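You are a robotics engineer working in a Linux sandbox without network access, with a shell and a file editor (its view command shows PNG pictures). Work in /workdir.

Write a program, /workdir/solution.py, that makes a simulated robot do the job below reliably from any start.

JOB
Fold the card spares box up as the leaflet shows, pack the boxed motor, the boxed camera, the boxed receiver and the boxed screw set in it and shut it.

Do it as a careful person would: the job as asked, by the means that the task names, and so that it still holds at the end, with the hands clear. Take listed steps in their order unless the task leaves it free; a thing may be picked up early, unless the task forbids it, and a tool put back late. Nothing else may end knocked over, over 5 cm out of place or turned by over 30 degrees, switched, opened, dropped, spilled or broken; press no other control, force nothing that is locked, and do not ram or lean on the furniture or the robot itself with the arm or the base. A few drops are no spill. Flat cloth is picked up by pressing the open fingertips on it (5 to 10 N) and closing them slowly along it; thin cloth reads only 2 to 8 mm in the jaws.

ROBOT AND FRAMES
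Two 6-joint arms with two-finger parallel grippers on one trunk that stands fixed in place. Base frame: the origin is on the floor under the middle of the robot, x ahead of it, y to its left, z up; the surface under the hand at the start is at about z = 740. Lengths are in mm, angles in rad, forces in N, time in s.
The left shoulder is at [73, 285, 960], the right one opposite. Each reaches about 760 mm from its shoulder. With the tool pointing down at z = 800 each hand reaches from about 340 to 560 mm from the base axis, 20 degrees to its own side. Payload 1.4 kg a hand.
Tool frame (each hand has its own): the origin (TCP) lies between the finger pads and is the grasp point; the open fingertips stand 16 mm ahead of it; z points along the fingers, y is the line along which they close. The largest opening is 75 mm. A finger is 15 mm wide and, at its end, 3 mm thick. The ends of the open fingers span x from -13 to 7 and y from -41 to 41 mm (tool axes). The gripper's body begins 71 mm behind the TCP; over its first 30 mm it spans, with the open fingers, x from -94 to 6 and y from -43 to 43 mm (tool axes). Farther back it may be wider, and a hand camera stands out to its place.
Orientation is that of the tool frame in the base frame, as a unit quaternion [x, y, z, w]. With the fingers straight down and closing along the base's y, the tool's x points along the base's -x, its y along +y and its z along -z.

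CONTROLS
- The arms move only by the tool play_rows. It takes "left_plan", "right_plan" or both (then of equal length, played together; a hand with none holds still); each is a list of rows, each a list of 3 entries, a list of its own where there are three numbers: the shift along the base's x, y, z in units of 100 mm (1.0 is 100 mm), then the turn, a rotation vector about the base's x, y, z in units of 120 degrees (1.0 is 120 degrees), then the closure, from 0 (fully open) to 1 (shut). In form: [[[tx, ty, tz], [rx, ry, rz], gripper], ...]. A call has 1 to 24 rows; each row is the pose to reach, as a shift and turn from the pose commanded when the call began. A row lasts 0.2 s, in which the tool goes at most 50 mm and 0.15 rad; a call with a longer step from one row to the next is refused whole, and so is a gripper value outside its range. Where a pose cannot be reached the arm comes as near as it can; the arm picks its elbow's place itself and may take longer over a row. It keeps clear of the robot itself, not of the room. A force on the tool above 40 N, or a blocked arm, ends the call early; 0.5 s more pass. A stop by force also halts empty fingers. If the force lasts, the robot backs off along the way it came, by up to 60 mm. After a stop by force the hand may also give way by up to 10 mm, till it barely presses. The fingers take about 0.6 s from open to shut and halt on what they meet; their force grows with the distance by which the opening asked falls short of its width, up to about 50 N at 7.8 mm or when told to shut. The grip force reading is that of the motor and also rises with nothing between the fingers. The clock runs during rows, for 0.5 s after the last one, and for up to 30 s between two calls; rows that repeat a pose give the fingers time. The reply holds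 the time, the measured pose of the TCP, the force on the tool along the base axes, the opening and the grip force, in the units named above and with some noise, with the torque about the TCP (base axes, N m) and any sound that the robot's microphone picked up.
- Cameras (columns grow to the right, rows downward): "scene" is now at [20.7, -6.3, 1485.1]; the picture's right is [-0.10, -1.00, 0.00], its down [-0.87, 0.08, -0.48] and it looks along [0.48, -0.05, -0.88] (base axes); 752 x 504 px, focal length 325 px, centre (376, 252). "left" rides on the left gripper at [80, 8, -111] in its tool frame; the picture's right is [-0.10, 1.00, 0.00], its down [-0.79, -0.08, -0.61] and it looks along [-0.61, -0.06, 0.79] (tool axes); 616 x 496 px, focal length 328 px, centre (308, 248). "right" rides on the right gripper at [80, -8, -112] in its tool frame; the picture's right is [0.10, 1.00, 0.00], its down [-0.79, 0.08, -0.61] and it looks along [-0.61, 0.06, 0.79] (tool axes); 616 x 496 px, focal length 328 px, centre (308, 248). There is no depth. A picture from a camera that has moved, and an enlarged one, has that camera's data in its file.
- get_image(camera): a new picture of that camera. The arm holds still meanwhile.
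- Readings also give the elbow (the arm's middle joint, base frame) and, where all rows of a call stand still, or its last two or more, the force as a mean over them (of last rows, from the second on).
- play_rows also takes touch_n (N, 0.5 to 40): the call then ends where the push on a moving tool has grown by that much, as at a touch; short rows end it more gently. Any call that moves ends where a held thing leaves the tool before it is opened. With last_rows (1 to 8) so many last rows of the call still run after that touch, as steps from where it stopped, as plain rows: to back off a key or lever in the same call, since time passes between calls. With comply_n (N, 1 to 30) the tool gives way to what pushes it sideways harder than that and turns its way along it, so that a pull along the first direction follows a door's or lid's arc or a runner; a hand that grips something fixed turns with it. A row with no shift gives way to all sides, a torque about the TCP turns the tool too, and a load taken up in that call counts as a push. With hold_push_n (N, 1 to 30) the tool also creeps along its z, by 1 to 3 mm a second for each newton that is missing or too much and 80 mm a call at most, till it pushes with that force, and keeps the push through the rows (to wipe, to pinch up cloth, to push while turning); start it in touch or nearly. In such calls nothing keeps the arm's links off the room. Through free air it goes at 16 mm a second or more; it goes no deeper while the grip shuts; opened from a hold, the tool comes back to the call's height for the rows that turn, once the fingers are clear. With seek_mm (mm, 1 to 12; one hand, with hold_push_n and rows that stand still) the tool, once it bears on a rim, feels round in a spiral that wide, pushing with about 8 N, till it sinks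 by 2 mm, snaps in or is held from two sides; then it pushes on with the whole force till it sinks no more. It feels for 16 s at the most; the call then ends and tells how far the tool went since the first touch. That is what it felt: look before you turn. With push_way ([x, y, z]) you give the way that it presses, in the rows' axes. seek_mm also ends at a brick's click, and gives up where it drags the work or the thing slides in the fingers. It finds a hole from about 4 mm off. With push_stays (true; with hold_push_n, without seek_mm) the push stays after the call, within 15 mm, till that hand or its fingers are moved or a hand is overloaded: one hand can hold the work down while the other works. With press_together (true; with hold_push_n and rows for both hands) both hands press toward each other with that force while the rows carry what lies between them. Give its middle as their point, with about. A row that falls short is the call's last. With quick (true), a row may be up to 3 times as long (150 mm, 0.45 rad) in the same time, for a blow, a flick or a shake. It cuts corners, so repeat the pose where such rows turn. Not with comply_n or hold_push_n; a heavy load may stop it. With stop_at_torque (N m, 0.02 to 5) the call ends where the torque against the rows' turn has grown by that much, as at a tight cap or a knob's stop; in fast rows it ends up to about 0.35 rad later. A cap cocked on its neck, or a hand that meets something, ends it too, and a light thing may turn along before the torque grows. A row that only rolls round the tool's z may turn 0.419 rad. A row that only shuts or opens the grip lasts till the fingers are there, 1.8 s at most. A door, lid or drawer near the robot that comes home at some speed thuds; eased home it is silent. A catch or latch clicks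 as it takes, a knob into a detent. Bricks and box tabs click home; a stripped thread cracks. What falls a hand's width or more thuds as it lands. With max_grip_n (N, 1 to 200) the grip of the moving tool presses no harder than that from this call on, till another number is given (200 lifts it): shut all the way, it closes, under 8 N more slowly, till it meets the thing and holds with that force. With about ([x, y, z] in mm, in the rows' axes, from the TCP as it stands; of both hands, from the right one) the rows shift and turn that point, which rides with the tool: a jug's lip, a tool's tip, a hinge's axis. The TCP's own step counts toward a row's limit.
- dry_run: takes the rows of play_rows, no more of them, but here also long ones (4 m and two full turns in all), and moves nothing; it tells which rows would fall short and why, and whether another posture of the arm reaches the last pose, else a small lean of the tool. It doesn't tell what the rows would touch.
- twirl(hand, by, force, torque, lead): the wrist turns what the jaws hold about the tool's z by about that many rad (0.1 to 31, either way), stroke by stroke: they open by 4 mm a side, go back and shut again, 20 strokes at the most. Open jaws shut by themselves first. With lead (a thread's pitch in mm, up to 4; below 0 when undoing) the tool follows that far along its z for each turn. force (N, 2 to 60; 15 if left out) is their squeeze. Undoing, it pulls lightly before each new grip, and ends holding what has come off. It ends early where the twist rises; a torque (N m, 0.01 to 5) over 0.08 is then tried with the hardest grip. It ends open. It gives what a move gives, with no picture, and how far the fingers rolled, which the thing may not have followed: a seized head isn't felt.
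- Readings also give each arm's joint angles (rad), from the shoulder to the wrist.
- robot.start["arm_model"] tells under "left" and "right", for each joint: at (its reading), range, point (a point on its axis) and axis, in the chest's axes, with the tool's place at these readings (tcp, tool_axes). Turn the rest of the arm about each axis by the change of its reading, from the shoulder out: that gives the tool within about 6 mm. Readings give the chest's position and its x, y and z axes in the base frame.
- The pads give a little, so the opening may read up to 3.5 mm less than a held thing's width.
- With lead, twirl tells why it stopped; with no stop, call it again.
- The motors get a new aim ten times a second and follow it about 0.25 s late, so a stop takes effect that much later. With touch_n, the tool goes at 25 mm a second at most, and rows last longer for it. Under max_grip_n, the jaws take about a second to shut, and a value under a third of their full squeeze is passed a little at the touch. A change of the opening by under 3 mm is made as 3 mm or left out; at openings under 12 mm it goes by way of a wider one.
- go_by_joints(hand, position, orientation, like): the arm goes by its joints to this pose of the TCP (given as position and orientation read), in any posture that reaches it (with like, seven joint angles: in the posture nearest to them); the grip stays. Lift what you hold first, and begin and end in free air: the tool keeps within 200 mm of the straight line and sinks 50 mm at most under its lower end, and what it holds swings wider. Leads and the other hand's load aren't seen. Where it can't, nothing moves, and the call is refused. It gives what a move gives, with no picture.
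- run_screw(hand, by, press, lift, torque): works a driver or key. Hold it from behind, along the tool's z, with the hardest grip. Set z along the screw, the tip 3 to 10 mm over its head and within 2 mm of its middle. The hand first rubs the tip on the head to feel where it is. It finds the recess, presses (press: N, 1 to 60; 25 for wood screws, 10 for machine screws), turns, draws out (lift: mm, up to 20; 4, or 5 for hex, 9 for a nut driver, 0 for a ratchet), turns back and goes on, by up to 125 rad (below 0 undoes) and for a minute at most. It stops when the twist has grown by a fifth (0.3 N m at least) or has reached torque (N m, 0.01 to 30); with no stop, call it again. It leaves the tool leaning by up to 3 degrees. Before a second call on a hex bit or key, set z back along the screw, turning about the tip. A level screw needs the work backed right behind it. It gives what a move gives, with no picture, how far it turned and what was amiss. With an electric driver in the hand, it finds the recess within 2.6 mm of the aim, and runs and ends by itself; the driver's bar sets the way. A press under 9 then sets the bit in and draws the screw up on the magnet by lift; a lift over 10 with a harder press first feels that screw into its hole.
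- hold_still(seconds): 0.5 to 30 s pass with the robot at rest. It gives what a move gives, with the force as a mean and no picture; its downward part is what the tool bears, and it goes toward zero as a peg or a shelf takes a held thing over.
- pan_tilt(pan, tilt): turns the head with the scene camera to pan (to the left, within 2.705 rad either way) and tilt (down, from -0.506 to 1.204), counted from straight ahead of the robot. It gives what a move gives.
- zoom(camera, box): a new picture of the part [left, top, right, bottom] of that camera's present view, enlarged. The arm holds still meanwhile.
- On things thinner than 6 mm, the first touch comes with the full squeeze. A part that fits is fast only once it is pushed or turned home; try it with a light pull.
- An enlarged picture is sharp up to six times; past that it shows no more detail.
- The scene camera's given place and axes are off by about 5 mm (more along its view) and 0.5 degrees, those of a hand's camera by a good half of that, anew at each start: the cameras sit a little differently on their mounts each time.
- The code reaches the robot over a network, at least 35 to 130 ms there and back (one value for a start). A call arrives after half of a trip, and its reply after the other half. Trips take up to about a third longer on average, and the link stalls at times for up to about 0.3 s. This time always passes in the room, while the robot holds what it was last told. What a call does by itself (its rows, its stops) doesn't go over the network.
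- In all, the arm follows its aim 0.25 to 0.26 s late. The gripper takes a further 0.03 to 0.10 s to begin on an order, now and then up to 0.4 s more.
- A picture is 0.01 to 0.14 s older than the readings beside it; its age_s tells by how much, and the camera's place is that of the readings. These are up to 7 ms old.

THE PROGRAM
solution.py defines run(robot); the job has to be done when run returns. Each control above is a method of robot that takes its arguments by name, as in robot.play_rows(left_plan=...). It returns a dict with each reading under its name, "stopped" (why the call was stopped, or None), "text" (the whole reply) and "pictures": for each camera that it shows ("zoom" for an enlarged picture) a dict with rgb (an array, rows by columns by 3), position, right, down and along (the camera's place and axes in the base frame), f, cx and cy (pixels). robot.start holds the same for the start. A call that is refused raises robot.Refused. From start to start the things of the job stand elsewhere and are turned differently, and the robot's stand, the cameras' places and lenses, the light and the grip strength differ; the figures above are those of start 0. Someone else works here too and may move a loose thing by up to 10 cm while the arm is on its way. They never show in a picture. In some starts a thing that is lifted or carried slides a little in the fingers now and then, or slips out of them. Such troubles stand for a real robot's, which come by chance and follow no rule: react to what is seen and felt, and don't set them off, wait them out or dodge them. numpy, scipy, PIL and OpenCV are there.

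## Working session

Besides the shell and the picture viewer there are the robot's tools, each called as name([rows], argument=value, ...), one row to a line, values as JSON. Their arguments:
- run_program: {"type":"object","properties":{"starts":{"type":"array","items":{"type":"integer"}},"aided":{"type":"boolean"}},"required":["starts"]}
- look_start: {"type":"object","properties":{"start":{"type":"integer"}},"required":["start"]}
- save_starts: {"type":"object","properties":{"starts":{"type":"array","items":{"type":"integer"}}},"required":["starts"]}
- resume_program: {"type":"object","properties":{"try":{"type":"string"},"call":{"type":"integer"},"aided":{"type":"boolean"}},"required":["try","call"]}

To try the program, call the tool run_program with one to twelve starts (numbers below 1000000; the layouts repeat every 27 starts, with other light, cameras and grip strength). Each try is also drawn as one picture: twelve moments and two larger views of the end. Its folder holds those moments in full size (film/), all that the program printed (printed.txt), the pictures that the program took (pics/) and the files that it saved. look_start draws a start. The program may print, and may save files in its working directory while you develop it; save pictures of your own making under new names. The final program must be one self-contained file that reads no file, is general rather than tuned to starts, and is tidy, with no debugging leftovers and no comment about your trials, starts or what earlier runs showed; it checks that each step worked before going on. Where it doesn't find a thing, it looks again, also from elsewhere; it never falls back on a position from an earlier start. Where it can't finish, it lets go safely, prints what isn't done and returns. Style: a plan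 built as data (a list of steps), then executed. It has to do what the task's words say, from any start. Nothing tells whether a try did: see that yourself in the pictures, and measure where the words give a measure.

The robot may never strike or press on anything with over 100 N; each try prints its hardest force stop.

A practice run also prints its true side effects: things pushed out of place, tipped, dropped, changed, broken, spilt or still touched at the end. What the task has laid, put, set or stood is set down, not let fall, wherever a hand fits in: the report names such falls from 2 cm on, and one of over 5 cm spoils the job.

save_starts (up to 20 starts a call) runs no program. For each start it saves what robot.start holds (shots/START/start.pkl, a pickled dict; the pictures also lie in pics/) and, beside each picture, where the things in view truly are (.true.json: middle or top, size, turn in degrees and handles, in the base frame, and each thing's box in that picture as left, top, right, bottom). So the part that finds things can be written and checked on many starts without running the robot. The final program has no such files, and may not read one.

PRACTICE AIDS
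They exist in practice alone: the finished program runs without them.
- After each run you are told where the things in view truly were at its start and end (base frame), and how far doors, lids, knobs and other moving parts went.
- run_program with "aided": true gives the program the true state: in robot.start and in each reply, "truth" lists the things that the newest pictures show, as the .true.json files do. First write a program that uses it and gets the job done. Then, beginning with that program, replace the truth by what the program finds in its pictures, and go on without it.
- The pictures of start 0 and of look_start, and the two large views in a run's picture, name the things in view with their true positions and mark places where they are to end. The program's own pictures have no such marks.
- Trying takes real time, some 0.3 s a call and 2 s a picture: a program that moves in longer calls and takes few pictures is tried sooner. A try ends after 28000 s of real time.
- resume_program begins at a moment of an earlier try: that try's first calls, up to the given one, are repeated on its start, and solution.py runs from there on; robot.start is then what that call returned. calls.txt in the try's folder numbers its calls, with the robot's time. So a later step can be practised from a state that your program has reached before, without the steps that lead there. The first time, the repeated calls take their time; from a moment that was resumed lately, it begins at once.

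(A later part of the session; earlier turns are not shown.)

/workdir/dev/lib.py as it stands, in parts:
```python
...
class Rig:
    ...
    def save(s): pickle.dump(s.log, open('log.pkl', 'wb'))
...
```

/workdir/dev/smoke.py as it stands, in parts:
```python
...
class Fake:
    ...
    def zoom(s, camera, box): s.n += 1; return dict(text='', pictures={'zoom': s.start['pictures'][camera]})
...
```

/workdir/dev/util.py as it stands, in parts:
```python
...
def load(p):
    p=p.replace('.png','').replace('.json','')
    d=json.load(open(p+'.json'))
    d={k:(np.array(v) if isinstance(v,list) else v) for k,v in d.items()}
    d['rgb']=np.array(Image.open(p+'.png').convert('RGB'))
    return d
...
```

```bash
cd /workdir
dev/o 6 230
```

```text
== 054_start0/
blank [420.  49.] 22.50 off [ 5. -1.] -0.48 tray [ 394.7 -228.8] -112.95
view left (85, 0, 0) 345 lag [-0.2  1.1 -1.2] [-0.   0.1  0.1  0.   0.2 -0.1]
view left (75, 25, 60) 292 lag [-1.1 -0.4 -3.5] [-0.1  0.4  0.  -0.2 -0.5 -0. ]
view left (95, -25, 45) 362 lag [1.3 1.4 1.1] [ 0.1 -0.  -0.3  0.1  0.6  0.1]
view left (60, 0, 0) 479 lag [-1.   0.5  2.4] [ 0.1 -0.7  0.1  0.3  0.2  0. ]
view left (95, 25, -45) 363 lag [-0.7  0.   0.7] [ 0.  -0.3  0.3 -0.2 -0.2 -0.2]
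view left (75, -25, -60) 331 lag [-0.4  0.5 -2. ] [ 0.2  0.2 -0.2  0.2  0.7 -0. ]
view left (90, 0, -90) 328 lag [-2.5  1.4  0.4] [-0.  -0.2  0.3  0.3 -0.1  0.1]
view left (70, 20, 0) 398 lag [ 0.4  0.6 -1.1] [-0.3  0.2 -0.  -0.1 -0.3  0.1]
left misfit [0.9 1.  1.  1.2 0.7 1.2 0.8 0.7] err [ 0.   0.1  0.8  2.4  1.1  0.3 -0.  -0.6 -0.9] [21.2  2.2 -0.9] [ 3.3 -2.   0.7] band [0.5 1.5 0.9 0.9 1.3 0.9] [-0.  -0.1 -0.  -0.1 -0.1 -0. ]
view right (85, 0, 0) 342 lag [-3.3  2.6 -1. ] [ 0.4  0.1  0.1  0.  -0.2  0.4]
view right (75, 25, 60) 278 lag [-1.3 -1.8 -6.4] [ 0.1  0.8 -0.2  0.2  0.6 -0.2]
view right (95, -25, 45) 392 lag [-0.7  0.2 -1.6] [-0.1  0.7 -0.8  0.5 -0.5 -0.1]
view right (60, 0, 0) 449 lag [-2.4 -0.4  0.3] [ 0.2 -0.3  0.2  0.3 -0.   0.1]
view right (95, 25, -45) 401 lag [ 0.8 -0.7 -1.6] [ 0.  -0.1  0.5 -0.6  0.3  0.1]
view right (75, -25, -60) 358 lag [-1.2 -1.5 -5.7] [-0.1  0.6  0.1 -0.  -0.3  0.2]
view right (90, 0, -90) 269 lag [-1.8 -0.4 -0.4] [ 0.  -1.   2.  -1.  -0.2  0.1]
view right (70, 20, 0) 371 lag [ 0.2 -0.4 -0. ] [-0.   0.1 -0.1  0.1  0.1 -0.3]
right misfit [1.3 1.1 0.7 1.1 0.7 1.2 0.6 0.7] err [-0.   0.1  0.1  3.1  0.3  1.6 -0.1 -0.5 -0.8] [13.1  4.4 -3.2] [-1.   4.   3.6] band [0.5 1.6 1.1 1.2 1.  1.1] [-0.1  0.1 -0.1  0.  -0.  -0. ]
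38 cal | box 415,50,741 -67 0   | 
MARK cal call 38
lag 0 left [-0.4 -2.3  2. ]
lag 0 right [-0.9  0.8  2.2]
lag 1 left [-0.3  0.2  2.3]
lag 1 right [-0.6  0.6  3.7]
62 slid | box 400,78,742 -90 0   | 
70 slid | box 394,87,742 -97 0   | 
78 slid | box 394,88,742 -98 0   | 
MARK slid call 78
98 laid | box 393,85,743 -99 1  B=6 F=1 L=52 R=20 | L [ 17.6 103.   18.6] l-33,37 o2.1 g51 F[1 0 1]
107 left | box 396,88,741 -98 0  lbe=-9 lfe=-8 L=85 R=20 | 
113 pinched | box 401,71,741 -95 0  B=4 L=85 rlw=1 R=43 | L [  20.6 -135.3   20.8] l-49,-48 o2.1 g50 F[ 1 -2  3]
124 right | box 391,106,742 -101 0  B=5 lbe=-7 lfe=-8 L=85 rfe=-9 | 
    back wall 5.30
MARK sides call 125
135 left front ear | box 391,106,741 -101 0  B=5 lbe=-7 lfe=141 L=76 rbe=-9 rfe=-9 R=86 | L [-34.   63.6  29.8] l-23,-14 o0.0 g39 F[-3  0  0] R [ 29.4 -52.6   0.4] l-0,-21 o0.0 g37 F[ 0  0 22]
139 ear | box 392,106,741 -101 0  B=5 lbe=-7 lfe=74 L=76 rfe=-9 | 
  # 148 stopped in row 10 (right hand): the force on the tool passed its limit at 40 N (the readings are from after the stop); the commanded pose is now the measured one
n.py", line 904, in fold_ear
    rig.move({hand: [pose(a, 0.8 + a / 150) for a in np.linspace(50, 145, 9)]}, 60, rest=3)
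    ~~~~~~~~^^^^^^^^^^^^^^^^^^^^^^^^^^^^^^^^^^^^^^^^^^^^^^^^^^^^^^^^^^^^^^^^^^^^^^^^^^^^^^^
  File "solution.py", line 274, in move
    self.send({hand: r + r[-1:] * rest for hand, r in rows.items()}, **options)
    ~~~~~~~~~^^^^^^^^^^^^^^^^^^^^^^^^^^^^^^^^^^^^^^^^^^^^^^^^^^^^^^^^^^^^^^^^^^
  File "solution.py", line 251, in send
    raise Stopped(reply["stopped"] or "a pose was out of reach")
<run_path>.Stopped: stopped in row 10 (right hand): the force on the tool passed its limit at 40 N (the readings are from after the stop); the commanded pose is now the measured one

== 054_start10/
blank [324. 172.] -30.00 off [-4.  0.] 0.12 tray [272.5 -98.1] 14.84
view left (85, 0, 0) 370 lag [-1.   2.6 -3.2] [-0.5  1.  -0.3  0.4 -0.1  0.1]
view left (75, 25, 60) 327 lag [-1.8 -0.8 -2.4] [ 0.2  0.2  0.2 -0.3 -0.4  0.1]
view left (95, -25, 45) 319 lag [-2.7  0.9 -0. ] [ 0.2 -0.2  0.4  0.2  0.4  0.1]
  # 10 left hand out of reach, approached as far as the arm can: row 10 (row 10: the arm would meet the robot's body; short by 6.0 mm and 0.052 rad)
  # 11 left hand out of reach, approached as far as the arm can: row 1 (row 1: the arm would meet the robot's body; short by 7.0 mm and 0.052 rad)
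  # 12 left hand out of reach, approached as far as the arm can: row 1 (row 1: the arm would meet the robot's body; short by 5.0 mm and 0.017 rad)
view left (60, 0, 0) 363 lag [16.1  1.5  2.2] [-3.4  9.1 -5.2 -0.2 -2.6 -7.9]
view left (95, 25, -45) 310 lag [15.1 -1.   1.9] [-3.6  2.7 -4.7  1.  -3.1 -8.6]
view left (75, -25, -60) 286 lag [15.1 -1.2  3.2] [-0.1  6.4 -7.7  4.7 -2.4 -7.4]
view left (90, 0, -90) 288 lag [13.4 -0.3 -8.1] [-3.2  5.6 -4.3 -0.  -3.7 -8.5]
view left (70, 20, 0) 344 lag [14.9 -0.6  1.3] [-4.9  4.  -4.8  1.2 -3.9 -8.9]
left misfit [1.2 0.8 0.9 1.3 0.8 1.  0.6 1. ] err [-0.  -0.5  1.   1.   0.   3.9  0.  -0.2  0.1] [ 4.   3.2 -0.1] [ 2.7 -1.4 -2.5] band [0.5 1.3 0.9 0.9 1.  0.9] [ 0.  -0.1 -0.1 -0.1  0.1 -0. ]
view right (85, 0, 0) 322 lag [ 1.3 -1.8  0.3] [-0.3 -0.8  1.5 -0.7 -0.2  0.1]
view right (75, 25, 60) 264 lag [-1.7 -2.2 -8.1] [ 0.2  0.6  0.4 -0.1  0.6 -0.2]
view right (55, -15, 100) 247 lag [-1.5 -0.9 -1.9] [-0.2  0.2 -0.3  0.7 -0.7 -0.1]
view right (95, -25, 45) 208 lag [ 0.7  0.1 -1.9] [-0.   0.4 -0.2  0.1  0.2  0.4]
view right (60, 0, 0) 424 lag [-1.5  0.6 -0.2] [ 0.1 -0.   0.1 -0.1 -0.1  0.2]
view right (95, 25, -45) 237 lag [-0.6  0.1 -3.2] [ 0.2  0.2  0.3 -0.4  0.3  0.4]
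view right (75, -25, -60) 242 lag [-0.9  2.8 -0.9] [ 0.1  0.5 -0.9  0.2 -0.3  0.4]
view right (90, 0, -90) 264 lag [-2.1 -1.2 -2.6] [ 0.1  0.2  0.2  0.2 -0.1  0.2]
right misfit [0.9 1.5 1.1 1.3 0.8 0.6 1.2 0.9] err [-0.  -0.2 -0.4 -2.3 -1.5  1.8 -0.3  0.3 -0.2] [-12.9  -5.7   4.7] [ 2.5 -1.7 -0.9] band [0.5 1.6 1.  1.2 1.1 1.1] [ 0.  -0.1 -0.2 -0.   0.1 -0.2]
42 cal | box 328,172,741 -120 0   | 
MARK cal call 42
lag 0 left [-0.5 -1.4  3.2]
lag 0 right [-1.  -0.1  1. ]
lag 1 left [ 1.1 -0.2  1.6]
lag 1 right [-1.6  1.2  2.6]
66 slid | box 359,217,742 -102 0   | 
74 slid | box 363,225,742 -96 0   | 
82 slid | box 364,225,742 -95 0   | 
MARK slid call 82
  # 92 the left forearm leant on something, up to 12 N
  # 93 the left forearm leant on something, up to 5 N | stopped in row 22 (right hand): the arm was blocked (hand on something outside); the commanded pose is now the measured one
le "solution.py", line 780, in prise_sides
    rig.move({"left": [arc(a, min(1.4, a / 15)) for a in (6, 12, 20, 30, 40, 50, 60, 68)]}, 80, rest=2)
    ~~~~~~~~^^^^^^^^^^^^^^^^^^^^^^^^^^^^^^^^^^^^^^^^^^^^^^^^^^^^^^^^^^^^^^^^^^^^^^^^^^^^^^^^^^^^^^^^^^^
  File "solution.py", line 274, in move
    self.send({hand: r + r[-1:] * rest for hand, r in rows.items()}, **options)
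    ~~~~~~~~~^^^^^^^^^^^^^^^^^^^^^^^^^^^^^^^^^^^^^^^^^^^^^^^^^^^^^^^^^^^^^^^^^^
  File "solution.py", line 251, in send
    raise Stopped(reply["stopped"] or "a pose was out of reach")
<run_path>.Stopped: stopped in row 22 (right hand): the arm was blocked (hand on something outside); the commanded pose is now the measured one

== 054_start2/
blank [471. 154.] 25.00 off [-3. -1.] 0.15 tray [ 440.8 -160.1] -53.35
view left (85, 0, 0) 339 lag [-1.6  0.9  0.9] [ 0.  -0.1  0.   0.4  0.2  0.1]
view left (75, 25, 60) 332 lag [-1.7  1.8 -4. ] [-0.2  0.3  0.3 -0.1 -0.4 -0.1]
view left (95, -25, 45) 373 lag [ 0.3  0.8 -0.9] [ 0.1  0.1 -0.  -0.1  0.5  0.1]
view left (60, 0, 0) 432 lag [-0.4  0.9  2.4] [-0.2 -0.3 -0.5  0.9 -0.2 -0.4]
view left (95, 25, -45) 397 lag [ 0.6 -0.8 -0.4] [ 0.  -0.6  1.  -1.1 -0.1 -0.4]
view left (75, -25, -60) 298 lag [-1.   1.  -2.9] [ 0.   0.3 -0.   0.1  0.4  0.1]
view left (90, 0, -90) 334 lag [-1.4  0.5  0.4] [ 0.1  0.1 -0.3  0.5  0.3  0.2]
view left (70, 20, 0) 372 lag [-2.2  1.  -0.6] [-0.1 -0.3  0.5 -0.1 -0.3  0.3]
left misfit [0.8 0.9 0.6 0.8 0.4 1.4 0.6 0.6] err [ 0.   0.5  1.3  1.9  1.4  4.6  0.1 -1.2 -0.1] [11.3 -0.5 -0.6] [-1.2 -4.5  4.4] band [0.5 1.3 1.  1.  1.1 1.1] [-0.   0.1 -0.2  0.  -0.   0. ]
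view right (85, 0, 0) 443 lag [ 0.3 -0.3 -1.1] [-0.2 -0.3  0.8 -0.6 -0.4  0. ]
view right (75, 25, 60) 358 lag [ 0.1 -0.5 -1.7] [ 0.1 -0.2  0.5 -0.4  0.5  0.1]
view right (60, 0, 0) 480 lag [-1.3 -1.9 -5.5] [-0.   0.7 -0.2  0.4  0.1  0.2]
view right (55, 15, -100) 308 lag [-1.6 -1.5 -5.6] [ 0.1  0.5 -0.   0.3  0.2  0.4]
view right (75, -25, -60) 474 lag [-0.6 -0.5 -0.6] [-0.1 -0.2  0.2  0.1 -0.5 -0.2]
view right (90, 0, -90) 199 lag [-0.5 -0.2 -3.6] [-0.1  0.7 -0.6  0.4 -0.3 -0.2]
view right (70, 20, 0) 416 lag [-1.1 -1.2 -5.1] [ 0.   0.6 -0.1  0.2  0.2 -0.1]
view right (90, 0, 90) 224 lag [-0.4 -1.9 -1.9] [-0.   0.2  0.   0.2  0.2 -0.1]
right misfit [1.3 0.5 0.6 0.8 0.5 0.9 0.8 0.9] err [-0.   0.1  0.3 -1.9 -3.1 -0.3 -0.7 -0.2 -0.8] [-9.9 -6.3  4.4] [ 6.8  4.2 -0.5] band [0.5 1.7 1.1 1.  0.9 1.1] [-0.  -0.1 -0.1 -0.1  0.  -0.1]
38 cal | box 474,155,741 -65 0   | 
MARK cal call 38
lag 0 left [-0.4 -0.2  1.3]
lag 0 right [-0.6  2.4  2.4]
lag 1 left [ 1.2 -1.3  1.9]
lag 1 right [-0.9  1.1 -0.1]
62 slid | box 432,145,742 -80 0   | 
70 slid | box 418,149,742 -88 0   | 
78 slid | box 411,151,742 -92 0   | 
MARK slid call 78
  # 89 stopped in row 22 (right hand): the arm was blocked (hand on something outside); the commanded pose is now the measured one
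le "solution.py", line 780, in prise_sides
    rig.move({"left": [arc(a, min(1.4, a / 15)) for a in (6, 12, 20, 30, 40, 50, 60, 68)]}, 80, rest=2)
    ~~~~~~~~^^^^^^^^^^^^^^^^^^^^^^^^^^^^^^^^^^^^^^^^^^^^^^^^^^^^^^^^^^^^^^^^^^^^^^^^^^^^^^^^^^^^^^^^^^^
  File "solution.py", line 274, in move
    self.send({hand: r + r[-1:] * rest for hand, r in rows.items()}, **options)
    ~~~~~~~~~^^^^^^^^^^^^^^^^^^^^^^^^^^^^^^^^^^^^^^^^^^^^^^^^^^^^^^^^^^^^^^^^^^
  File "solution.py", line 251, in send
    raise Stopped(reply["stopped"] or "a pose was out of reach")
<run_path>.Stopped: stopped in row 22 (right hand): the arm was blocked (hand on something outside); the commanded pose is now the measured one

== 054_start20/
blank [357.  85.] 25.00 off [-6.  1.] -0.69 tray [ 255.6 -195.8] -85.89
view left (85, 0, 0) 319 lag [-0.8  1.7 -0.3] [-0.  -0.1  0.2  0.1  0.2  0.1]
view left (75, 25, 60) 302 lag [-3.3  1.9 -5.2] [ 0.1  0.4  0.6 -0.2 -0.4  0.2]
view left (95, -25, 45) 347 lag [ 0.5  1.2 -0.3] [-0.  -0.2  0.3 -0.2  0.3 -0.2]
view left (60, 0, 0) 477 lag [1.2 1.4 2.5] [-0.1 -0.7  0.   0.3  0.3 -0.2]
view left (95, 25, -45) 321 lag [ 0.9 -2.9 -0.1] [ 0.1  0.2 -0.5 -0.1 -0.1 -0.2]
view left (75, -25, -60) 301 lag [-1.3 -0.1 -0.8] [ 0.3 -0.1  0.   0.2  0.5  0.2]
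view left (90, 0, -90) 317 lag [-0.1  2.1  0.2] [-0.2  0.1 -0.3  0.6  0.2 -0.1]
view left (70, 20, 0) 393 lag [ 0.4 -1.4 -0.6] [-0.1  0.1 -0.  -0.2 -0.3  0.1]
left misfit [0.7 0.7 1.  1.2 0.7 0.9 0.3 0.5] err [ 0.   0.3  0.4 -5.7 -0.4 -4.2  0.2 -0.4 -0.2] [-24.2   1.6   4.8] [ 0.4 -1.7  1.6] band [0.4 1.2 0.9 0.8 1.  1.1] [ 0.  -0.1 -0.2  0.1 -0.   0. ]
view right (85, 0, 0) 349 lag [-0.9  0.  -0.5] [ 0.   0.2 -0.2  0.2 -0.2 -0. ]
view right (75, 25, 60) 298 lag [-1.  -1.6 -4.9] [-0.   0.5  0.1 -0.1  0.2 -0.2]
view right (95, -25, 45) 374 lag [-0.3  0.1 -2.3] [-0.1  0.3 -0.1 -0.1 -0.3 -0.2]
view right (60, 0, 0) 435 lag [-1.2 -1.1  1. ] [ 0.  -0.2 -0.1  0.6 -0.  -0. ]
view right (95, 25, -45) 379 lag [-0.3 -0.7 -1.1] [ 0.1 -0.3  0.7 -0.6  0.3  0.1]
view right (75, -25, -60) 411 lag [-1.5 -0.1 -2.9] [ 0.1  0.5 -0.4  0.4 -0.3  0.4]
view right (90, 0, -90) 265 lag [-0.3 -1.7 -1.1] [-0.2  0.1  0.1  0.2 -0.3 -0.2]
view right (70, 20, 0) 383 lag [-1.  -0.6 -1.3] [ 0.1 -0.1  0.5 -0.3  0.2 -0.2]
right misfit [1.3 1.2 0.7 1.1 0.6 1.5 0.7 0.4] err [-0.  -0.3  0.5  2.1 -1.1 -4.3 -0.2  0.  -0.9] [-0.7  4.9 -0.5] [ 4.2 -0.4 -1.2] band [0.4 1.4 0.9 1.1 0.9 0.8] [ 0.  -0.3 -0.  -0.1  0.1  0.1]
38 cal | box 363,84,741 -64 0   | 
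MARK cal call 38
lag 0 left [ 0.7 -2.3  2.1]
lag 0 right [ 0.3 -0.8  2.8]
lag 1 left [-0.5  1.4  0.4]
lag 1 right [-2.   2.5  0.8]
62 slid | box 369,104,742 -86 0   | 
70 slid | box 371,113,742 -95 0   | 
78 slid | box 370,117,742 -98 0   | 
MARK slid call 78
98 laid | box 367,113,744 -99 1  B=6 F=1 L=51 R=21 | L [ 17.4 102.5  21.9] l-34,38 o2.2 g52 F[2 0 0]
107 left | box 371,118,741 -98 0  lbe=-9 lfe=-9 L=85 | 
113 pinched | box 373,127,742 -99 0  B=4 L=85 rlw=1 R=36 | L [   1.2 -110.9   22.4] l-48,-52 o2.2 g52 F[ 2 -6 -1]
125 right | box 383,112,741 -102 0  lbe=-9 lfe=-9 L=85 | 
MARK sides call 126
136 left front ear | box 383,111,741 -102 0  B=6 lbe=-9 lfe=145 L=79 rbe=-13 rfe=-12 R=85 | L [-32.4  63.5  29.5] l-23,-14 o0.0 g36 F[-3  0  2] R [ 31.4 -54.5   0.3] l1,-19 o0.0 g38 F[ 2  2 21]
140 ear | box 383,111,741 -102 0  lbe=-9 lfe=76 L=78 | 
  # 149 stopped in row 10 (right hand): the force on the tool passed its limit at 40 N (the readings are from after the stop); the commanded pose is now the measured one
n.py", line 904, in fold_ear
    rig.move({hand: [pose(a, 0.8 + a / 150) for a in np.linspace(50, 145, 9)]}, 60, rest=3)
    ~~~~~~~~^^^^^^^^^^^^^^^^^^^^^^^^^^^^^^^^^^^^^^^^^^^^^^^^^^^^^^^^^^^^^^^^^^^^^^^^^^^^^^^
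  File "solution.py", line 274, in move
    self.send({hand: r + r[-1:] * rest for hand, r in rows.items()}, **options)
    ~~~~~~~~~^^^^^^^^^^^^^^^^^^^^^^^^^^^^^^^^^^^^^^^^^^^^^^^^^^^^^^^^^^^^^^^^^^
  File "solution.py", line 251, in send
    raise Stopped(reply["stopped"] or "a pose was out of reach")
<run_path>.Stopped: stopped in row 10 (right hand): the force on the tool passed its limit at 40 N (the readings are from after the stop); the commanded pose is now the measured one

== 054_start21/
blank [420. 202.] -10.00 off [ 6. -1.] -0.88 tray [325.5 -88.6] 22.86
view left (85, 0, 0) 340 lag [-1.4  2.5 -3.2] [-0.2  0.6 -0.   0.2  0.3  0.2]
view left (75, 25, 60) 336 lag [-1.2  1.1 -3.3] [-0.2  0.4  0.1 -0.  -0.4  0.1]
view left (95, -25, 45) 328 lag [-0.4  0.6 -1.6] [ 0.1 -0.2  0.7 -0.6  0.3  0.2]
view left (60, 0, 0) 457 lag [0.2 0.8 2.4] [ 0.  -0.6 -0.   0.3  0.2 -0.4]
view left (95, 25, -45) 338 lag [-0.2 -0.5 -0.8] [ 0.1 -0.   0.2 -0.2 -0.  -0.1]
view left (75, -25, -60) 307 lag [-0.5 -0.  -2.3] [ 0.2  0.3 -0.  -0.   0.5  0.1]
view left (90, 0, -90) 314 lag [-2.   1.9 -1.8] [-0.1  0.1  0.3  0.1  0.2 -0.1]
view left (70, 20, 0) 401 lag [-0.8 -1.2 -0.7] [ 0.1  0.1 -0.   0.1 -0.3  0.2]
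left misfit [0.4 0.5 1.  1.  0.5 1.1 0.8 0.5] err [ 0.   0.2  0.1 -4.3  0.4 -0.7 -0.  -0.6 -1. ] [-10.3   5.5   2.3] [ 0.6 -2.6  2.7] band [0.5 1.2 1.1 1.1 1.  1.1] [-0.   0.1 -0.1 -0.  -0.   0. ]
view right (85, 0, 0) 463 lag [-1.8  1.6 -2.7] [ 0.2 -0.8  2.1 -1.6 -0.3 -0. ]
view right (75, 25, 60) 363 lag [-0.7 -2.   0.1] [-0.  -0.1 -0.   0.5  0.3 -0.2]
view right (60, 0, 0) 501 lag [ 0.  -3.5 -6. ] [-0.3  0.6  0.2  0.1 -0.1 -0. ]
view right (55, 15, -100) 314 lag [-0.2 -0.7 -2.9] [ 0.1  0.2  0.2 -0.3  0.3  0.6]
view right (75, -25, -60) 358 lag [-2.1 -1.3 -2.8] [ 0.1 -0.2  0.8 -0.3 -0.3  0.1]
view right (90, 0, -90) 161 lag [-2.6 -3.2 -5.1] [-0.1  0.2  0.7  0.1 -0.3  0. ]
view right (70, 20, 0) 390 lag [-0.2 -1.9 -5.1] [-0.1  1.1 -1.   0.7  0.1 -0.1]
view right (90, 0, 90) 201 lag [-3.  -6.5 -2.1] [-0.1  0.2  0.1  1.2  0.2 -0.2]
right misfit [1.6 0.5 0.7 1.2 0.8 1.1 0.9 1. ] err [-0.   0.5  1.3  0.4 -1.2  0.1 -0.5 -1.  -0.9] [7.7 0.1 4. ] [ 3.1  1.2 -1.8] band [0.4 1.8 1.1 1.1 0.9 1.2] [-0.   0.1 -0.2 -0.1  0.  -0.1]
38 cal | box 414,203,741 -99 0   | 
MARK cal call 38
lag 0 left [ 0.4 -0.5  0.8]
lag 0 right [-1.   0.5  1.5]
lag 1 left [ 0.3 -1.  -0.1]
lag 1 right [ 0.6 -0.4  2.6]
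62 slid | box 382,232,742 -91 0   | 
70 slid | box 379,233,742 -90 0   | 
MARK slid call 70
  # 81 stopped in row 20 (right hand): the arm was blocked (hand on something outside); the commanded pose is now the measured one
le "solution.py", line 780, in prise_sides
    rig.move({"left": [arc(a, min(1.4, a / 15)) for a in (6, 12, 20, 30, 40, 50, 60, 68)]}, 80, rest=2)
    ~~~~~~~~^^^^^^^^^^^^^^^^^^^^^^^^^^^^^^^^^^^^^^^^^^^^^^^^^^^^^^^^^^^^^^^^^^^^^^^^^^^^^^^^^^^^^^^^^^^
  File "solution.py", line 274, in move
    self.send({hand: r + r[-1:] * rest for hand, r in rows.items()}, **options)
    ~~~~~~~~~^^^^^^^^^^^^^^^^^^^^^^^^^^^^^^^^^^^^^^^^^^^^^^^^^^^^^^^^^^^^^^^^^^
  File "solution.py", line 251, in send
    raise Stopped(reply["stopped"] or "a pose was out of reach")
<run_path>.Stopped: stopped in row 20 (right hand): the arm was blocked (hand on something outside); the commanded pose is now the measured one

== 054_start23/
blank [459.  52.] -5.00 off [8. 1.] -0.62 tray [ 381.2 -209.2] -89.24
view left (85, 0, 0) 322 lag [-1.5  0.3 -3.2] [ 0.1  0.   0.7 -0.5  0.   0. ]
view left (75, 25, 60) 378 lag [-1.8  1.6 -3.2] [-0.1  0.2  0.3  0.  -0.4  0.1]
view left (95, -25, 45) 389 lag [ 0.3  1.1 -1.3] [ 0.1  0.2 -0.2  0.   0.5  0.1]
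view left (60, 0, 0) 434 lag [-1.6  1.1  2.1] [ 0.1 -0.5 -0.1  0.7  0.1 -0.2]
view left (95, 25, -45) 354 lag [ 1.  -1.  -0.7] [-0.1  0.1 -0.1 -0.3 -0.2 -0.3]
view left (75, -25, -60) 306 lag [-1.2  2.1 -3.5] [ 0.   0.3  0.   0.2  0.6 -0.2]
view left (90, 0, -90) 312 lag [-1.4  1.4 -0.8] [-0.   0.2 -0.1  0.4  0.  -0.1]
view left (70, 20, 0) 353 lag [-1.3  0.3 -1. ] [ 0.1 -0.   0.2 -0.1 -0.1  0.2]
left misfit [1.3 1.2 0.6 0.9 0.7 1.9 1.  1.1] err [ 0.  -0.7  1.   1.7  0.6 -1.5  0.5  0.  -0.7] [21.6  4.1 -0.1] [ 0.6  3.5 -1.6] band [0.4 1.3 0.9 1.1 1.2 1.1] [-0.   0.  -0.2 -0.1 -0.1  0. ]
view right (85, 0, 0) 337 lag [-0.8  2.3 -3. ] [ 0.2 -0.   0.7 -0.8 -0.   0.1]
view right (75, 25, 60) 308 lag [-3.3 -2.3 -7.3] [ 0.1  0.7  0.2  0.3  0.5 -0.2]
view right (95, -25, 45) 310 lag [-2.6 -1.8 -2.7] [-0.   0.1  0.6 -0.1 -0.4  0. ]
view right (60, 0, 0) 444 lag [1.  0.2 1.9] [-0.1 -0.1 -0.3  0.3 -0.1 -0.1]
view right (95, 25, -45) 329 lag [-0.7 -1.2 -1.2] [-0.1  0.1  0.2 -0.1  0.1  0.4]
view right (75, -25, -60) 313 lag [-0.6 -0.1 -3.6] [-0.1  0.   0.6 -0.6 -0.4  0.3]
view right (90, 0, -90) 264 lag [-0.4 -0.4 -0. ] [ 0.   0.2 -0.3  0.3  0.   0.1]
view right (70, 20, 0) 372 lag [ 0.8 -0.6 -0.8] [-0.   0.4 -0.5  0.4  0.1 -0.3]
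right misfit [1.7 1.  0.9 1.1 1.1 1.5 1.1 1.4] err [ 0.  -0.2  0.8 -0.2  4.  -0.3 -0.3 -0.2  0.4] [6.7 9.  2.4] [ 1.1 -1.   0.4] band [0.3 1.4 0.9 1.1 1.1 0.9] [ 0.   0.  -0.2 -0.   0.   0. ]
38 cal | box 451,51,741 -94 0   | 
MARK cal call 38
lag 0 left [ 0.8 -1.3  2.1]
lag 0 right [-1.3  0.9  2.2]
lag 1 left [0.3 0.9 1.7]
lag 1 right [-0.9  1.3  1. ]
62 slid | box 410,96,742 -98 0   | 
70 slid | box 399,108,742 -100 0   | 
MARK slid call 70
90 laid | box 398,103,744 -101 1  B=4 F=1 lbe=1 L=51 R=19 | L [ 18.5 102.8  21.9] l-34,38 o2.1 g59 F[ 2  1 -1]
99 left | box 400,106,741 -100 0  B=3 lbe=-9 lfe=-8 L=85 | 
105 pinched | box 405,118,741 -101 0  B=3 L=85 rlw=1 R=35 | L [   3.3 -111.9   23.4] l-49,-53 o2.6 g22 F[ 0 -2  1]
116 right | box 398,104,741 -100 0  B=3 lbe=-9 lfe=-8 L=85 rfe=-12 | 
    back wall 2.70
MARK sides call 117
127 left front ear | box 398,104,741 -100 0  B=3 lbe=-9 lfe=58 L=80 rbe=-12 rfe=-12 R=87 | L [-33.4  61.   30.1] l-23,-14 o0.0 g42 F[-4  0  0] R [ 32.5 -52.5   0.3] l-2,-22 o0.0 g45 F[-1 -2 21]
131 ear | box 397,104,741 -100 0  B=3 lbe=-9 lfe=44 L=86 rfe=-12 | 
141 left front ear | box 397,104,741 -100 0  B=3 lbe=-9 lfe=58 L=82 rbe=-12 rfe=-12 R=87 | L [-32.7  60.7  33. ] l-23,-14 o0.0 g42 F[-3  0  0] R [ 31.6 -53.5  -0.9] l-2,-22 o0.0 g45 F[ 1  0 22]
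145 ear | box 397,105,741 -100 0  B=3 lbe=-9 lfe=44 L=86 rfe=-12 | 
Traceback (most recent call last):
  File "solution.py", line 1306, in run
    try: experiment(rig, st)
         ~~~~~~~~~~^^^^^^^^^
  File "solution.py", line 1405, in experiment
    early(w)
    ~~~~~^^^
  File "solution.py", line 1383, in early
    w.need('%s %s ear' % (hand, end), 55)
    ~~~~~~^^^^^^^^^^^^^^^^^^^^^^^^^^^^^^^
  File "solution.py", line 1361, in need
    if not SMOKE and not low <= s.box.folds[panel] <= high: raise Failed('%s is %.0f' % (panel, s.box.folds[panel]))
                                                            ^^^^^^^^^^^^^^^^^^^^^^^^^^^^^^^^^^^^^^^^^^^^^^^^^^^^^^^^
<run_path>.Failed: left front ear is 44
```

```bash
cd /workdir; ls runs/054_start23/pics | tr '\n' ' '; python3 - <<'E'
import pickle
L=pickle.load(open('runs/054_start23/log.pkl','rb'))
print([(c['n'],c['kind'][0],c['tag']) for c in L['cams']])
E
mkdir -p keep/054; cp -r runs/054_* keep/054/; du -sh keep/054; df -h . | tail -1
```

```text
000_left.json 000_left.png 000_right.json 000_right.png 000_scene.json 000_scene.png 002_zoom.json 002_zoom.png 003_zoom.json 003_zoom.png 006_left.json 006_left.png 008_left.json 008_left.png 011_left.json 011_left.png 013_left.json 013_left.png 016_left.json 016_left.png 018_left.json 018_left.png 021_left.json 021_left.png 023_left.json 023_left.png 027_right.json 027_right.png 030_right.json 030_right.png 032_right.json 032_right.png 035_right.json 035_right.png 037_right.json 037_right.png 040_right.json 040_right.png 042_right.json 042_right.png 045_right.json 045_right.png 047_zoom.json 047_zoom.png 062_left.json 062_left.png 065_left.json 065_left.png 066_zoom.json 066_zoom.png 077_zoom.json 077_zoom.png 088_zoom.json 088_zoom.png 113_zoom.json 113_zoom.png 124_zoom.json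 124_zoom.png 131_zoom.json 131_zoom.png 145_zoom.json 145_zoom.png 146_zoom.json 146_zoom.png 158_zoom.json 158_zoom.png 162_zoom.json 162_zoom.png 173_zoom.json 173_zoom.png 178_zoom.json 178_zoom.png 179_zoom.json 179_zoom.png [(2, 's', ''), (3, 's', ''), (5, 'l', ''), (7, 'l', ''), (9, 'l', ''), (11, 'l', ''), (13, 'l', ''), (15, 'l', ''), (17, 'l', ''), (19, 'l', ''), (22, 'r', ''), (24, 'r', ''), (26, 'r', ''), (28, 'r', ''), (30, 'r', ''), (32, 'r', ''), (34, 'r', ''), (36, 'r', ''), (38, 's', 'cal'), (50, 'l', 'tub'), (52, 'l', 'tub'), (53, 's', 'tub'), (62, 's', 'slid'), (70, 's', 'slid'), (90, 's', 'laid'), (99, 's', 'left'), (105, 's', 'pinched'), (116, 's', 'right'), (117, 's', 'peek'), (127, 's', 'left front ear'), (131, 's', 'ear'), (141, 's', 'left front ear'), (145, 's', 'ear'), (146, 's', 'end')]
116M	keep/054
/dev/vda        252G  2.1G   80G   3% /
```

```bash
cd /workdir; python3 dev/m.py 054_start23 3 640 145 158 162 173 66 62
```

```text
/workdir/runs/054_start23 6 (1920, 856)
```

View /workdir/pics/m.png

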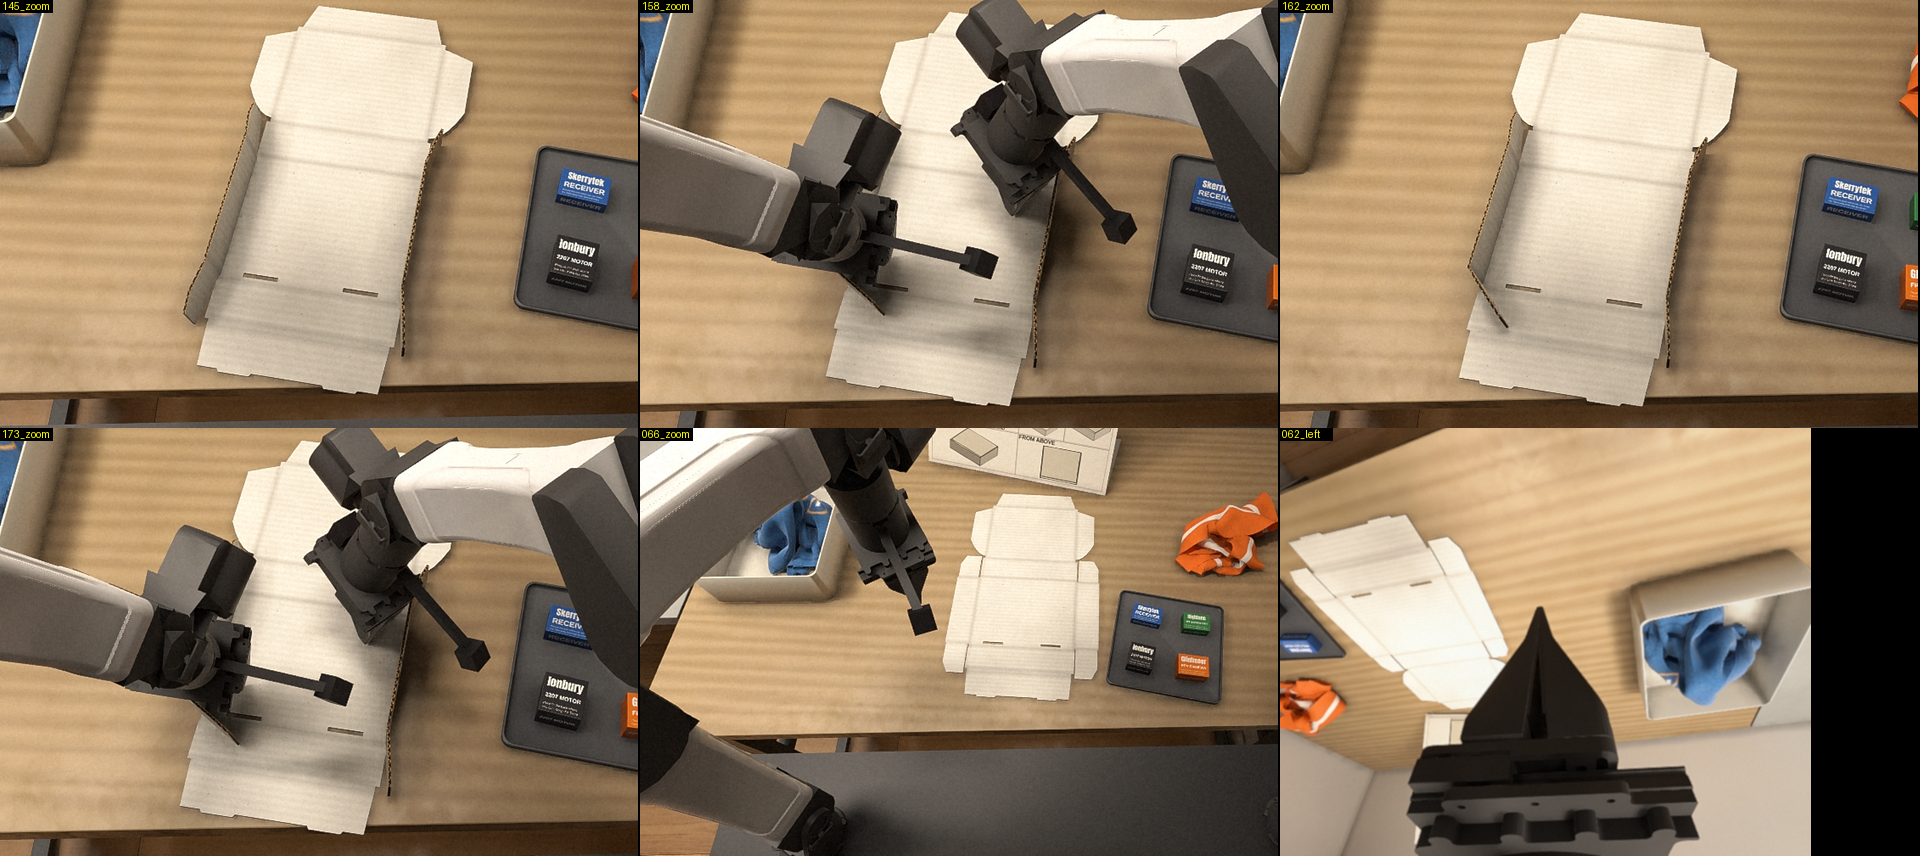

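```bash
cd /workdir; ls runs/054_start0 runs/054_start0/film; python3 - <<'E'
import pickle, numpy as np
np.set_printoptions(suppress=True, precision=1, linewidth=200)
for st,ns in ((0,range(143,150)),(20,range(144,151)),(2,range(80,91)),(21,range(72,83)),(10,range(84,95))):
    L=pickle.load(open('runs/054_start%d/log.pkl'%st,'rb'))
    print('start',st)
    for r in L['log']:
        if r['n'] in ns and 'right_force' in r: print(r['n'],r['t'],'R',np.array(r['right_position']),np.array(r['right_force']),np.degrees(np.delete(r['right_joint angles'],2)),'L',np.array(r['left_position']),np.array(r['left_force']))
E
python3 - <<'E'
from PIL import Image
import glob
fs=[sorted(glob.glob('/workdir/runs/054_start%d/pics/*zoom.png'%s))[-1] for s in (0,20,2,21,10)]
W=Image.new('RGB',(1920,856))
for k,f in enumerate(fs): W.paste(Image.open(f).convert('RGB').resize((640,428)),(k%3*640,k//3*428))
W.save('/workdir/pics/m.png')
E
```

```text
runs/054_start0:
calls.txt
film
film.png
log.pkl
out.txt
pics
printed.txt
solution.py

runs/054_start0/film:
00_0s.png
01_22s.png
02_45s.png
03_74s.png
04_92s.png
05_110s.png
06_133s.png
07_160s.png
08_194s.png
09_253s.png
10_311s.png
11_363s.png
start 0
143 347.7 R [336.5  63.5 759.7] [ 0.8  1.7 20.3] [49.1 46.5 91.9 22.4 79.6 -1.6] L [ 290.4  348.7 1004.3] [-1.3 -1.2 -0.9]
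144 348.5 R [336.4  63.6 759.7] [ 0.9  0.6 20.8] [49.1 46.5 91.9 22.4 79.6 -1.6] L [ 290.4  348.8 1004.3] [-1.8 -1.  -2.6]
145 351.7 R [336.4  63.6 759.7] [ 1.1  0.8 21.7] [49.1 46.5 91.9 22.4 79.6 -1.6] L [529.1 210.9 881.4] [-4.1  0.7 -1.1]
146 353.7 R [336.4  63.6 759.7] [ 1.1  0.3 21.4] [49.1 46.5 91.9 22.4 79.6 -1.6] L [526.9 207.4 767.6] [0.  0.5 1.7]
147 357.6 R [336.1  63.1 759.7] [ 1.8 -0.5 23.3] [49.1 46.5 91.9 22.5 79.6 -1.6] L [530.1 185.  765.6] [ 7.4  4.6 -2. ]
148 360.2 R [328.8  60.9 765.8] [-0.4 -0.1  0.3] [49.2 45.7 91.5 25.2 78.4 -1.5] L [520.6 186.2 775.7] [-3.8  0.6  0.8]
start 20
144 342.4 R [330.1  71.  758.6] [-1.6 -0.4 22.2] [50.7 46.7 91.6 22.2 81.8  2.8] L [300.2 342.7 996.9] [-2.1 -0.4 -1.2]
145 343.2 R [330.3  70.8 758.5] [-0.7 -1.1 21.6] [50.7 46.8 91.5 22.2 81.8  2.8] L [300.2 342.6 996.9] [-2.4 -0.7 -1. ]
146 346.2 R [330.3  70.8 758.5] [-1.1 -0.2 20.8] [50.7 46.8 91.5 22.3 81.8  2.7] L [521.9 211.9 881.9] [-5.7 -0.6 -0.6]
147 348.2 R [330.3  70.9 758.5] [-2.1 -1.  22.5] [50.7 46.8 91.4 22.3 81.8  2.7] L [519.2 208.9 766.5] [0.7 0.4 1. ]
148 352.2 R [329.7  69.1 758.7] [-0.6 -1.3 22.8] [50.7 46.8 91.3 22.9 81.9  2.7] L [520.4 188.1 756.8] [ 9.5  4.  -3.4]
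149 354.8 R [320.7  67.8 763.3] [ 0.1 -0.2  0.6] [50.7 46.3 90.9 25.5 79.9  2.7] L [512.2 192.5 770.8] [-4.2  0.6  1.3]
start 2
80 157.2 R [445.6  32.8 874.9] [-5.  -4.3 -1.4] [ 38.9  49.2  58.3  56.6  73.5 -46.5] L [ 299.1  349.2 1004.5] [ 0.3 -0.5 -1.6]
81 159.2 R [445.9  35.6 778.2] [0.3 0.  1.8] [ 39.1  55.5  69.1  39.4  73.4 -46.7] L [ 299.2  349.3 1004.8] [ 0.4 -0.9 -2.7]
82 162.0 R [436.9  27.9 749.6] [-2.6 -2.6 27.5] [ 39.4  58.4  70.   38.6  74.2 -46.7] L [ 299.4  349.3 1005. ] [ 0.7 -0.5 -1.8]
83 162.8 R [436.8  27.9 749.6] [-2.3 -2.5 27.9] [ 39.4  58.4  70.   38.6  74.2 -46.7] L [ 299.5  349.2 1005.1] [ 0.1 -0.4 -2.1]
84 166.6 R [436.9  27.9 749.6] [-2.4 -1.7 26.7] [ 39.4  58.5  70.   38.6  74.3 -46.6] L [433.4 306.2 877.3] [-3.  -0.4 -0.1]
85 168.6 R [436.9  27.9 749.6] [-1.4 -2.9 27.7] [ 39.4  58.5  69.9  38.6  74.3 -46.6] L [434.7 306.5 770.9] [0.1 1.1 0.9]
86 174.0 R [436.9  27.8 749.6] [-1.6 -3.5 28.5] [ 39.4  58.5  69.9  38.7  74.4 -46.5] L [430.  292.  769.3] [ 4.   6.3 -1.7]
87 179.6 R [437.   27.7 749.6] [-1.5 -1.8 27.6] [ 39.4  58.5  69.9  38.7  74.4 -46.5] L [427.8 300.2 757.9] [-4.2  1.3  1.4]
88 180.7 R [437.   27.8 749.6] [-1.4 -2.8 28.7] [ 39.4  58.5  69.9  38.7  74.5 -46.5] L [428.8 300.5 757.5] [-3.6  2.2  2.3]
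89 185.8 R [443.5  31.7 762.5] [ 0.1 -2.1  6.6] [ 39.3  57.3  69.1  38.8  74.5 -46. ] L [434.8 161.9 950.3] [0.9 2.6 0.6]
start 21
72 141.4 R [411.6 128.4 881.8] [-4.7 -5.9 -1.1] [ 48.6  57.7  42.1  58.1  73.9 -38.3] L [290.6 339.3 999.5] [ 0.1 -0.3 -2.1]
73 143.4 R [411.8 131.3 787.6] [0.7 0.3 0.6] [ 48.7  62.3  54.8  41.2  73.8 -38.4] L [290.9 339.3 999.9] [ 0.5 -1.2 -2.1]
74 146.2 R [403.3 124.2 756.9] [ 0.5  2.5 26.7] [ 48.9  64.4  57.3  39.   73.9 -38.3] L [ 291.   339.5 1000.2] [ 0.2 -0.6 -1.1]
75 147.1 R [403.3 124.2 756.9] [ 0.9  1.3 26.1] [ 48.9  64.4  57.3  39.   73.9 -38.3] L [ 291.   339.6 1000.4] [-0.3 -1.7 -1.3]
76 150.9 R [403.3 124.  756.7] [ 2.   4.1 27.2] [ 48.9  64.4  57.4  38.9  74.  -38.3] L [402.6 385.5 871.4] [-4.4 -0.9  0.1]
77 152.9 R [403.3 124.  756.7] [ 2.2  2.4 26.7] [ 48.9  64.4  57.4  38.9  74.  -38.3] L [401.7 387.1 768. ] [ 0.1 -0.3  1. ]
78 158.4 R [403.2 123.7 756.5] [ 2.3  3.3 26.3] [ 48.9  64.4  57.5  38.9  74.1 -38.3] L [400.2 372.3 760.9] [ 2.3  7.8 -0.8]
79 163.9 R [403.2 123.4 756.2] [ 2.3  1.7 27.5] [ 48.9  64.4  57.5  38.8  74.1 -38.3] L [405.8 372.2 762.5] [-3.7 -0.4  1.9]
80 164.9 R [403.2 123.4 756.2] [ 1.9  2.4 26.9] [ 48.9  64.4  57.5  38.8  74.1 -38.3] L [407.  372.9 763.5] [-3.  -0.8  0.8]
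81 169.6 R [408.5 126.7 770.1] [-0.8 -2.   7.1] [ 48.8  63.   57.3  38.9  74.1 -38.5] L [409.1 271.6 936.7] [0.1 1.4 1.2]
start 10
84 155.2 R [394.6 101.9 866.7] [-5.  -5.1 -0.6] [ 48.9  52.2  54.8  54.5  77.1 -35.3] L [ 301.   345.9 1003.7] [-0.4 -0.3 -1.5]
85 157.1 R [393.4 104.5 771.3] [0.  0.5 1.1] [ 49.1  58.3  65.7  37.6  76.9 -35.6] L [ 301.1  346.  1003.9] [-0.5 -1.  -1. ]
86 159.9 R [388.9  93.9 744.8] [-1.8  0.1 26.3] [ 49.1  60.6  67.   36.3  78.  -35.7] L [ 301.3  346.2 1004.2] [ 0.3 -1.  -1.6]
87 160.6 R [388.8  93.9 744.6] [-1.4 -1.1 27.6] [ 49.1  60.6  67.   36.3  78.  -35.7] L [ 301.4  346.2 1004.3] [ 0.9 -0.6 -2.3]
88 164.4 R [388.8  93.9 744.6] [-1.  -1.2 28.2] [ 49.1  60.6  67.   36.3  78.1 -35.7] L [397.5 380.8 874.4] [-3.  -0.5  0.2]
89 166.3 R [388.8  93.9 744.6] [-0.5 -2.2 27.3] [ 49.1  60.6  67.   36.3  78.1 -35.7] L [398.4 382.4 770.7] [-0.2 -0.5  1.4]
90 171.7 R [388.8  93.8 744.6] [-0.5 -1.7 27.5] [ 49.1  60.6  67.   36.4  78.2 -35.8] L [393.8 367.2 768. ] [ 2.3  8.  -1.6]
91 177.1 R [388.8  93.8 744.6] [-0.2 -1.4 28.3] [ 49.1  60.6  67.   36.3  78.2 -35.8] L [390.2 369.6 756.1] [-3.8 -0.6  1.8]
92 178.0 R [388.9  93.9 744.6] [-0.7 -1.  27.8] [ 49.1  60.7  67.   36.3  78.2 -35.8] L [396.6 372.3 761. ] [-4.  -0.8  1.9]
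93 182.8 R [392.9  99.8 760.3] [ 0.1 -2.   7.3] [ 49.1  59.2  66.4  36.8  77.6 -36. ] L [391.1 245.9 948.9] [0.7 1.  0.9]
```

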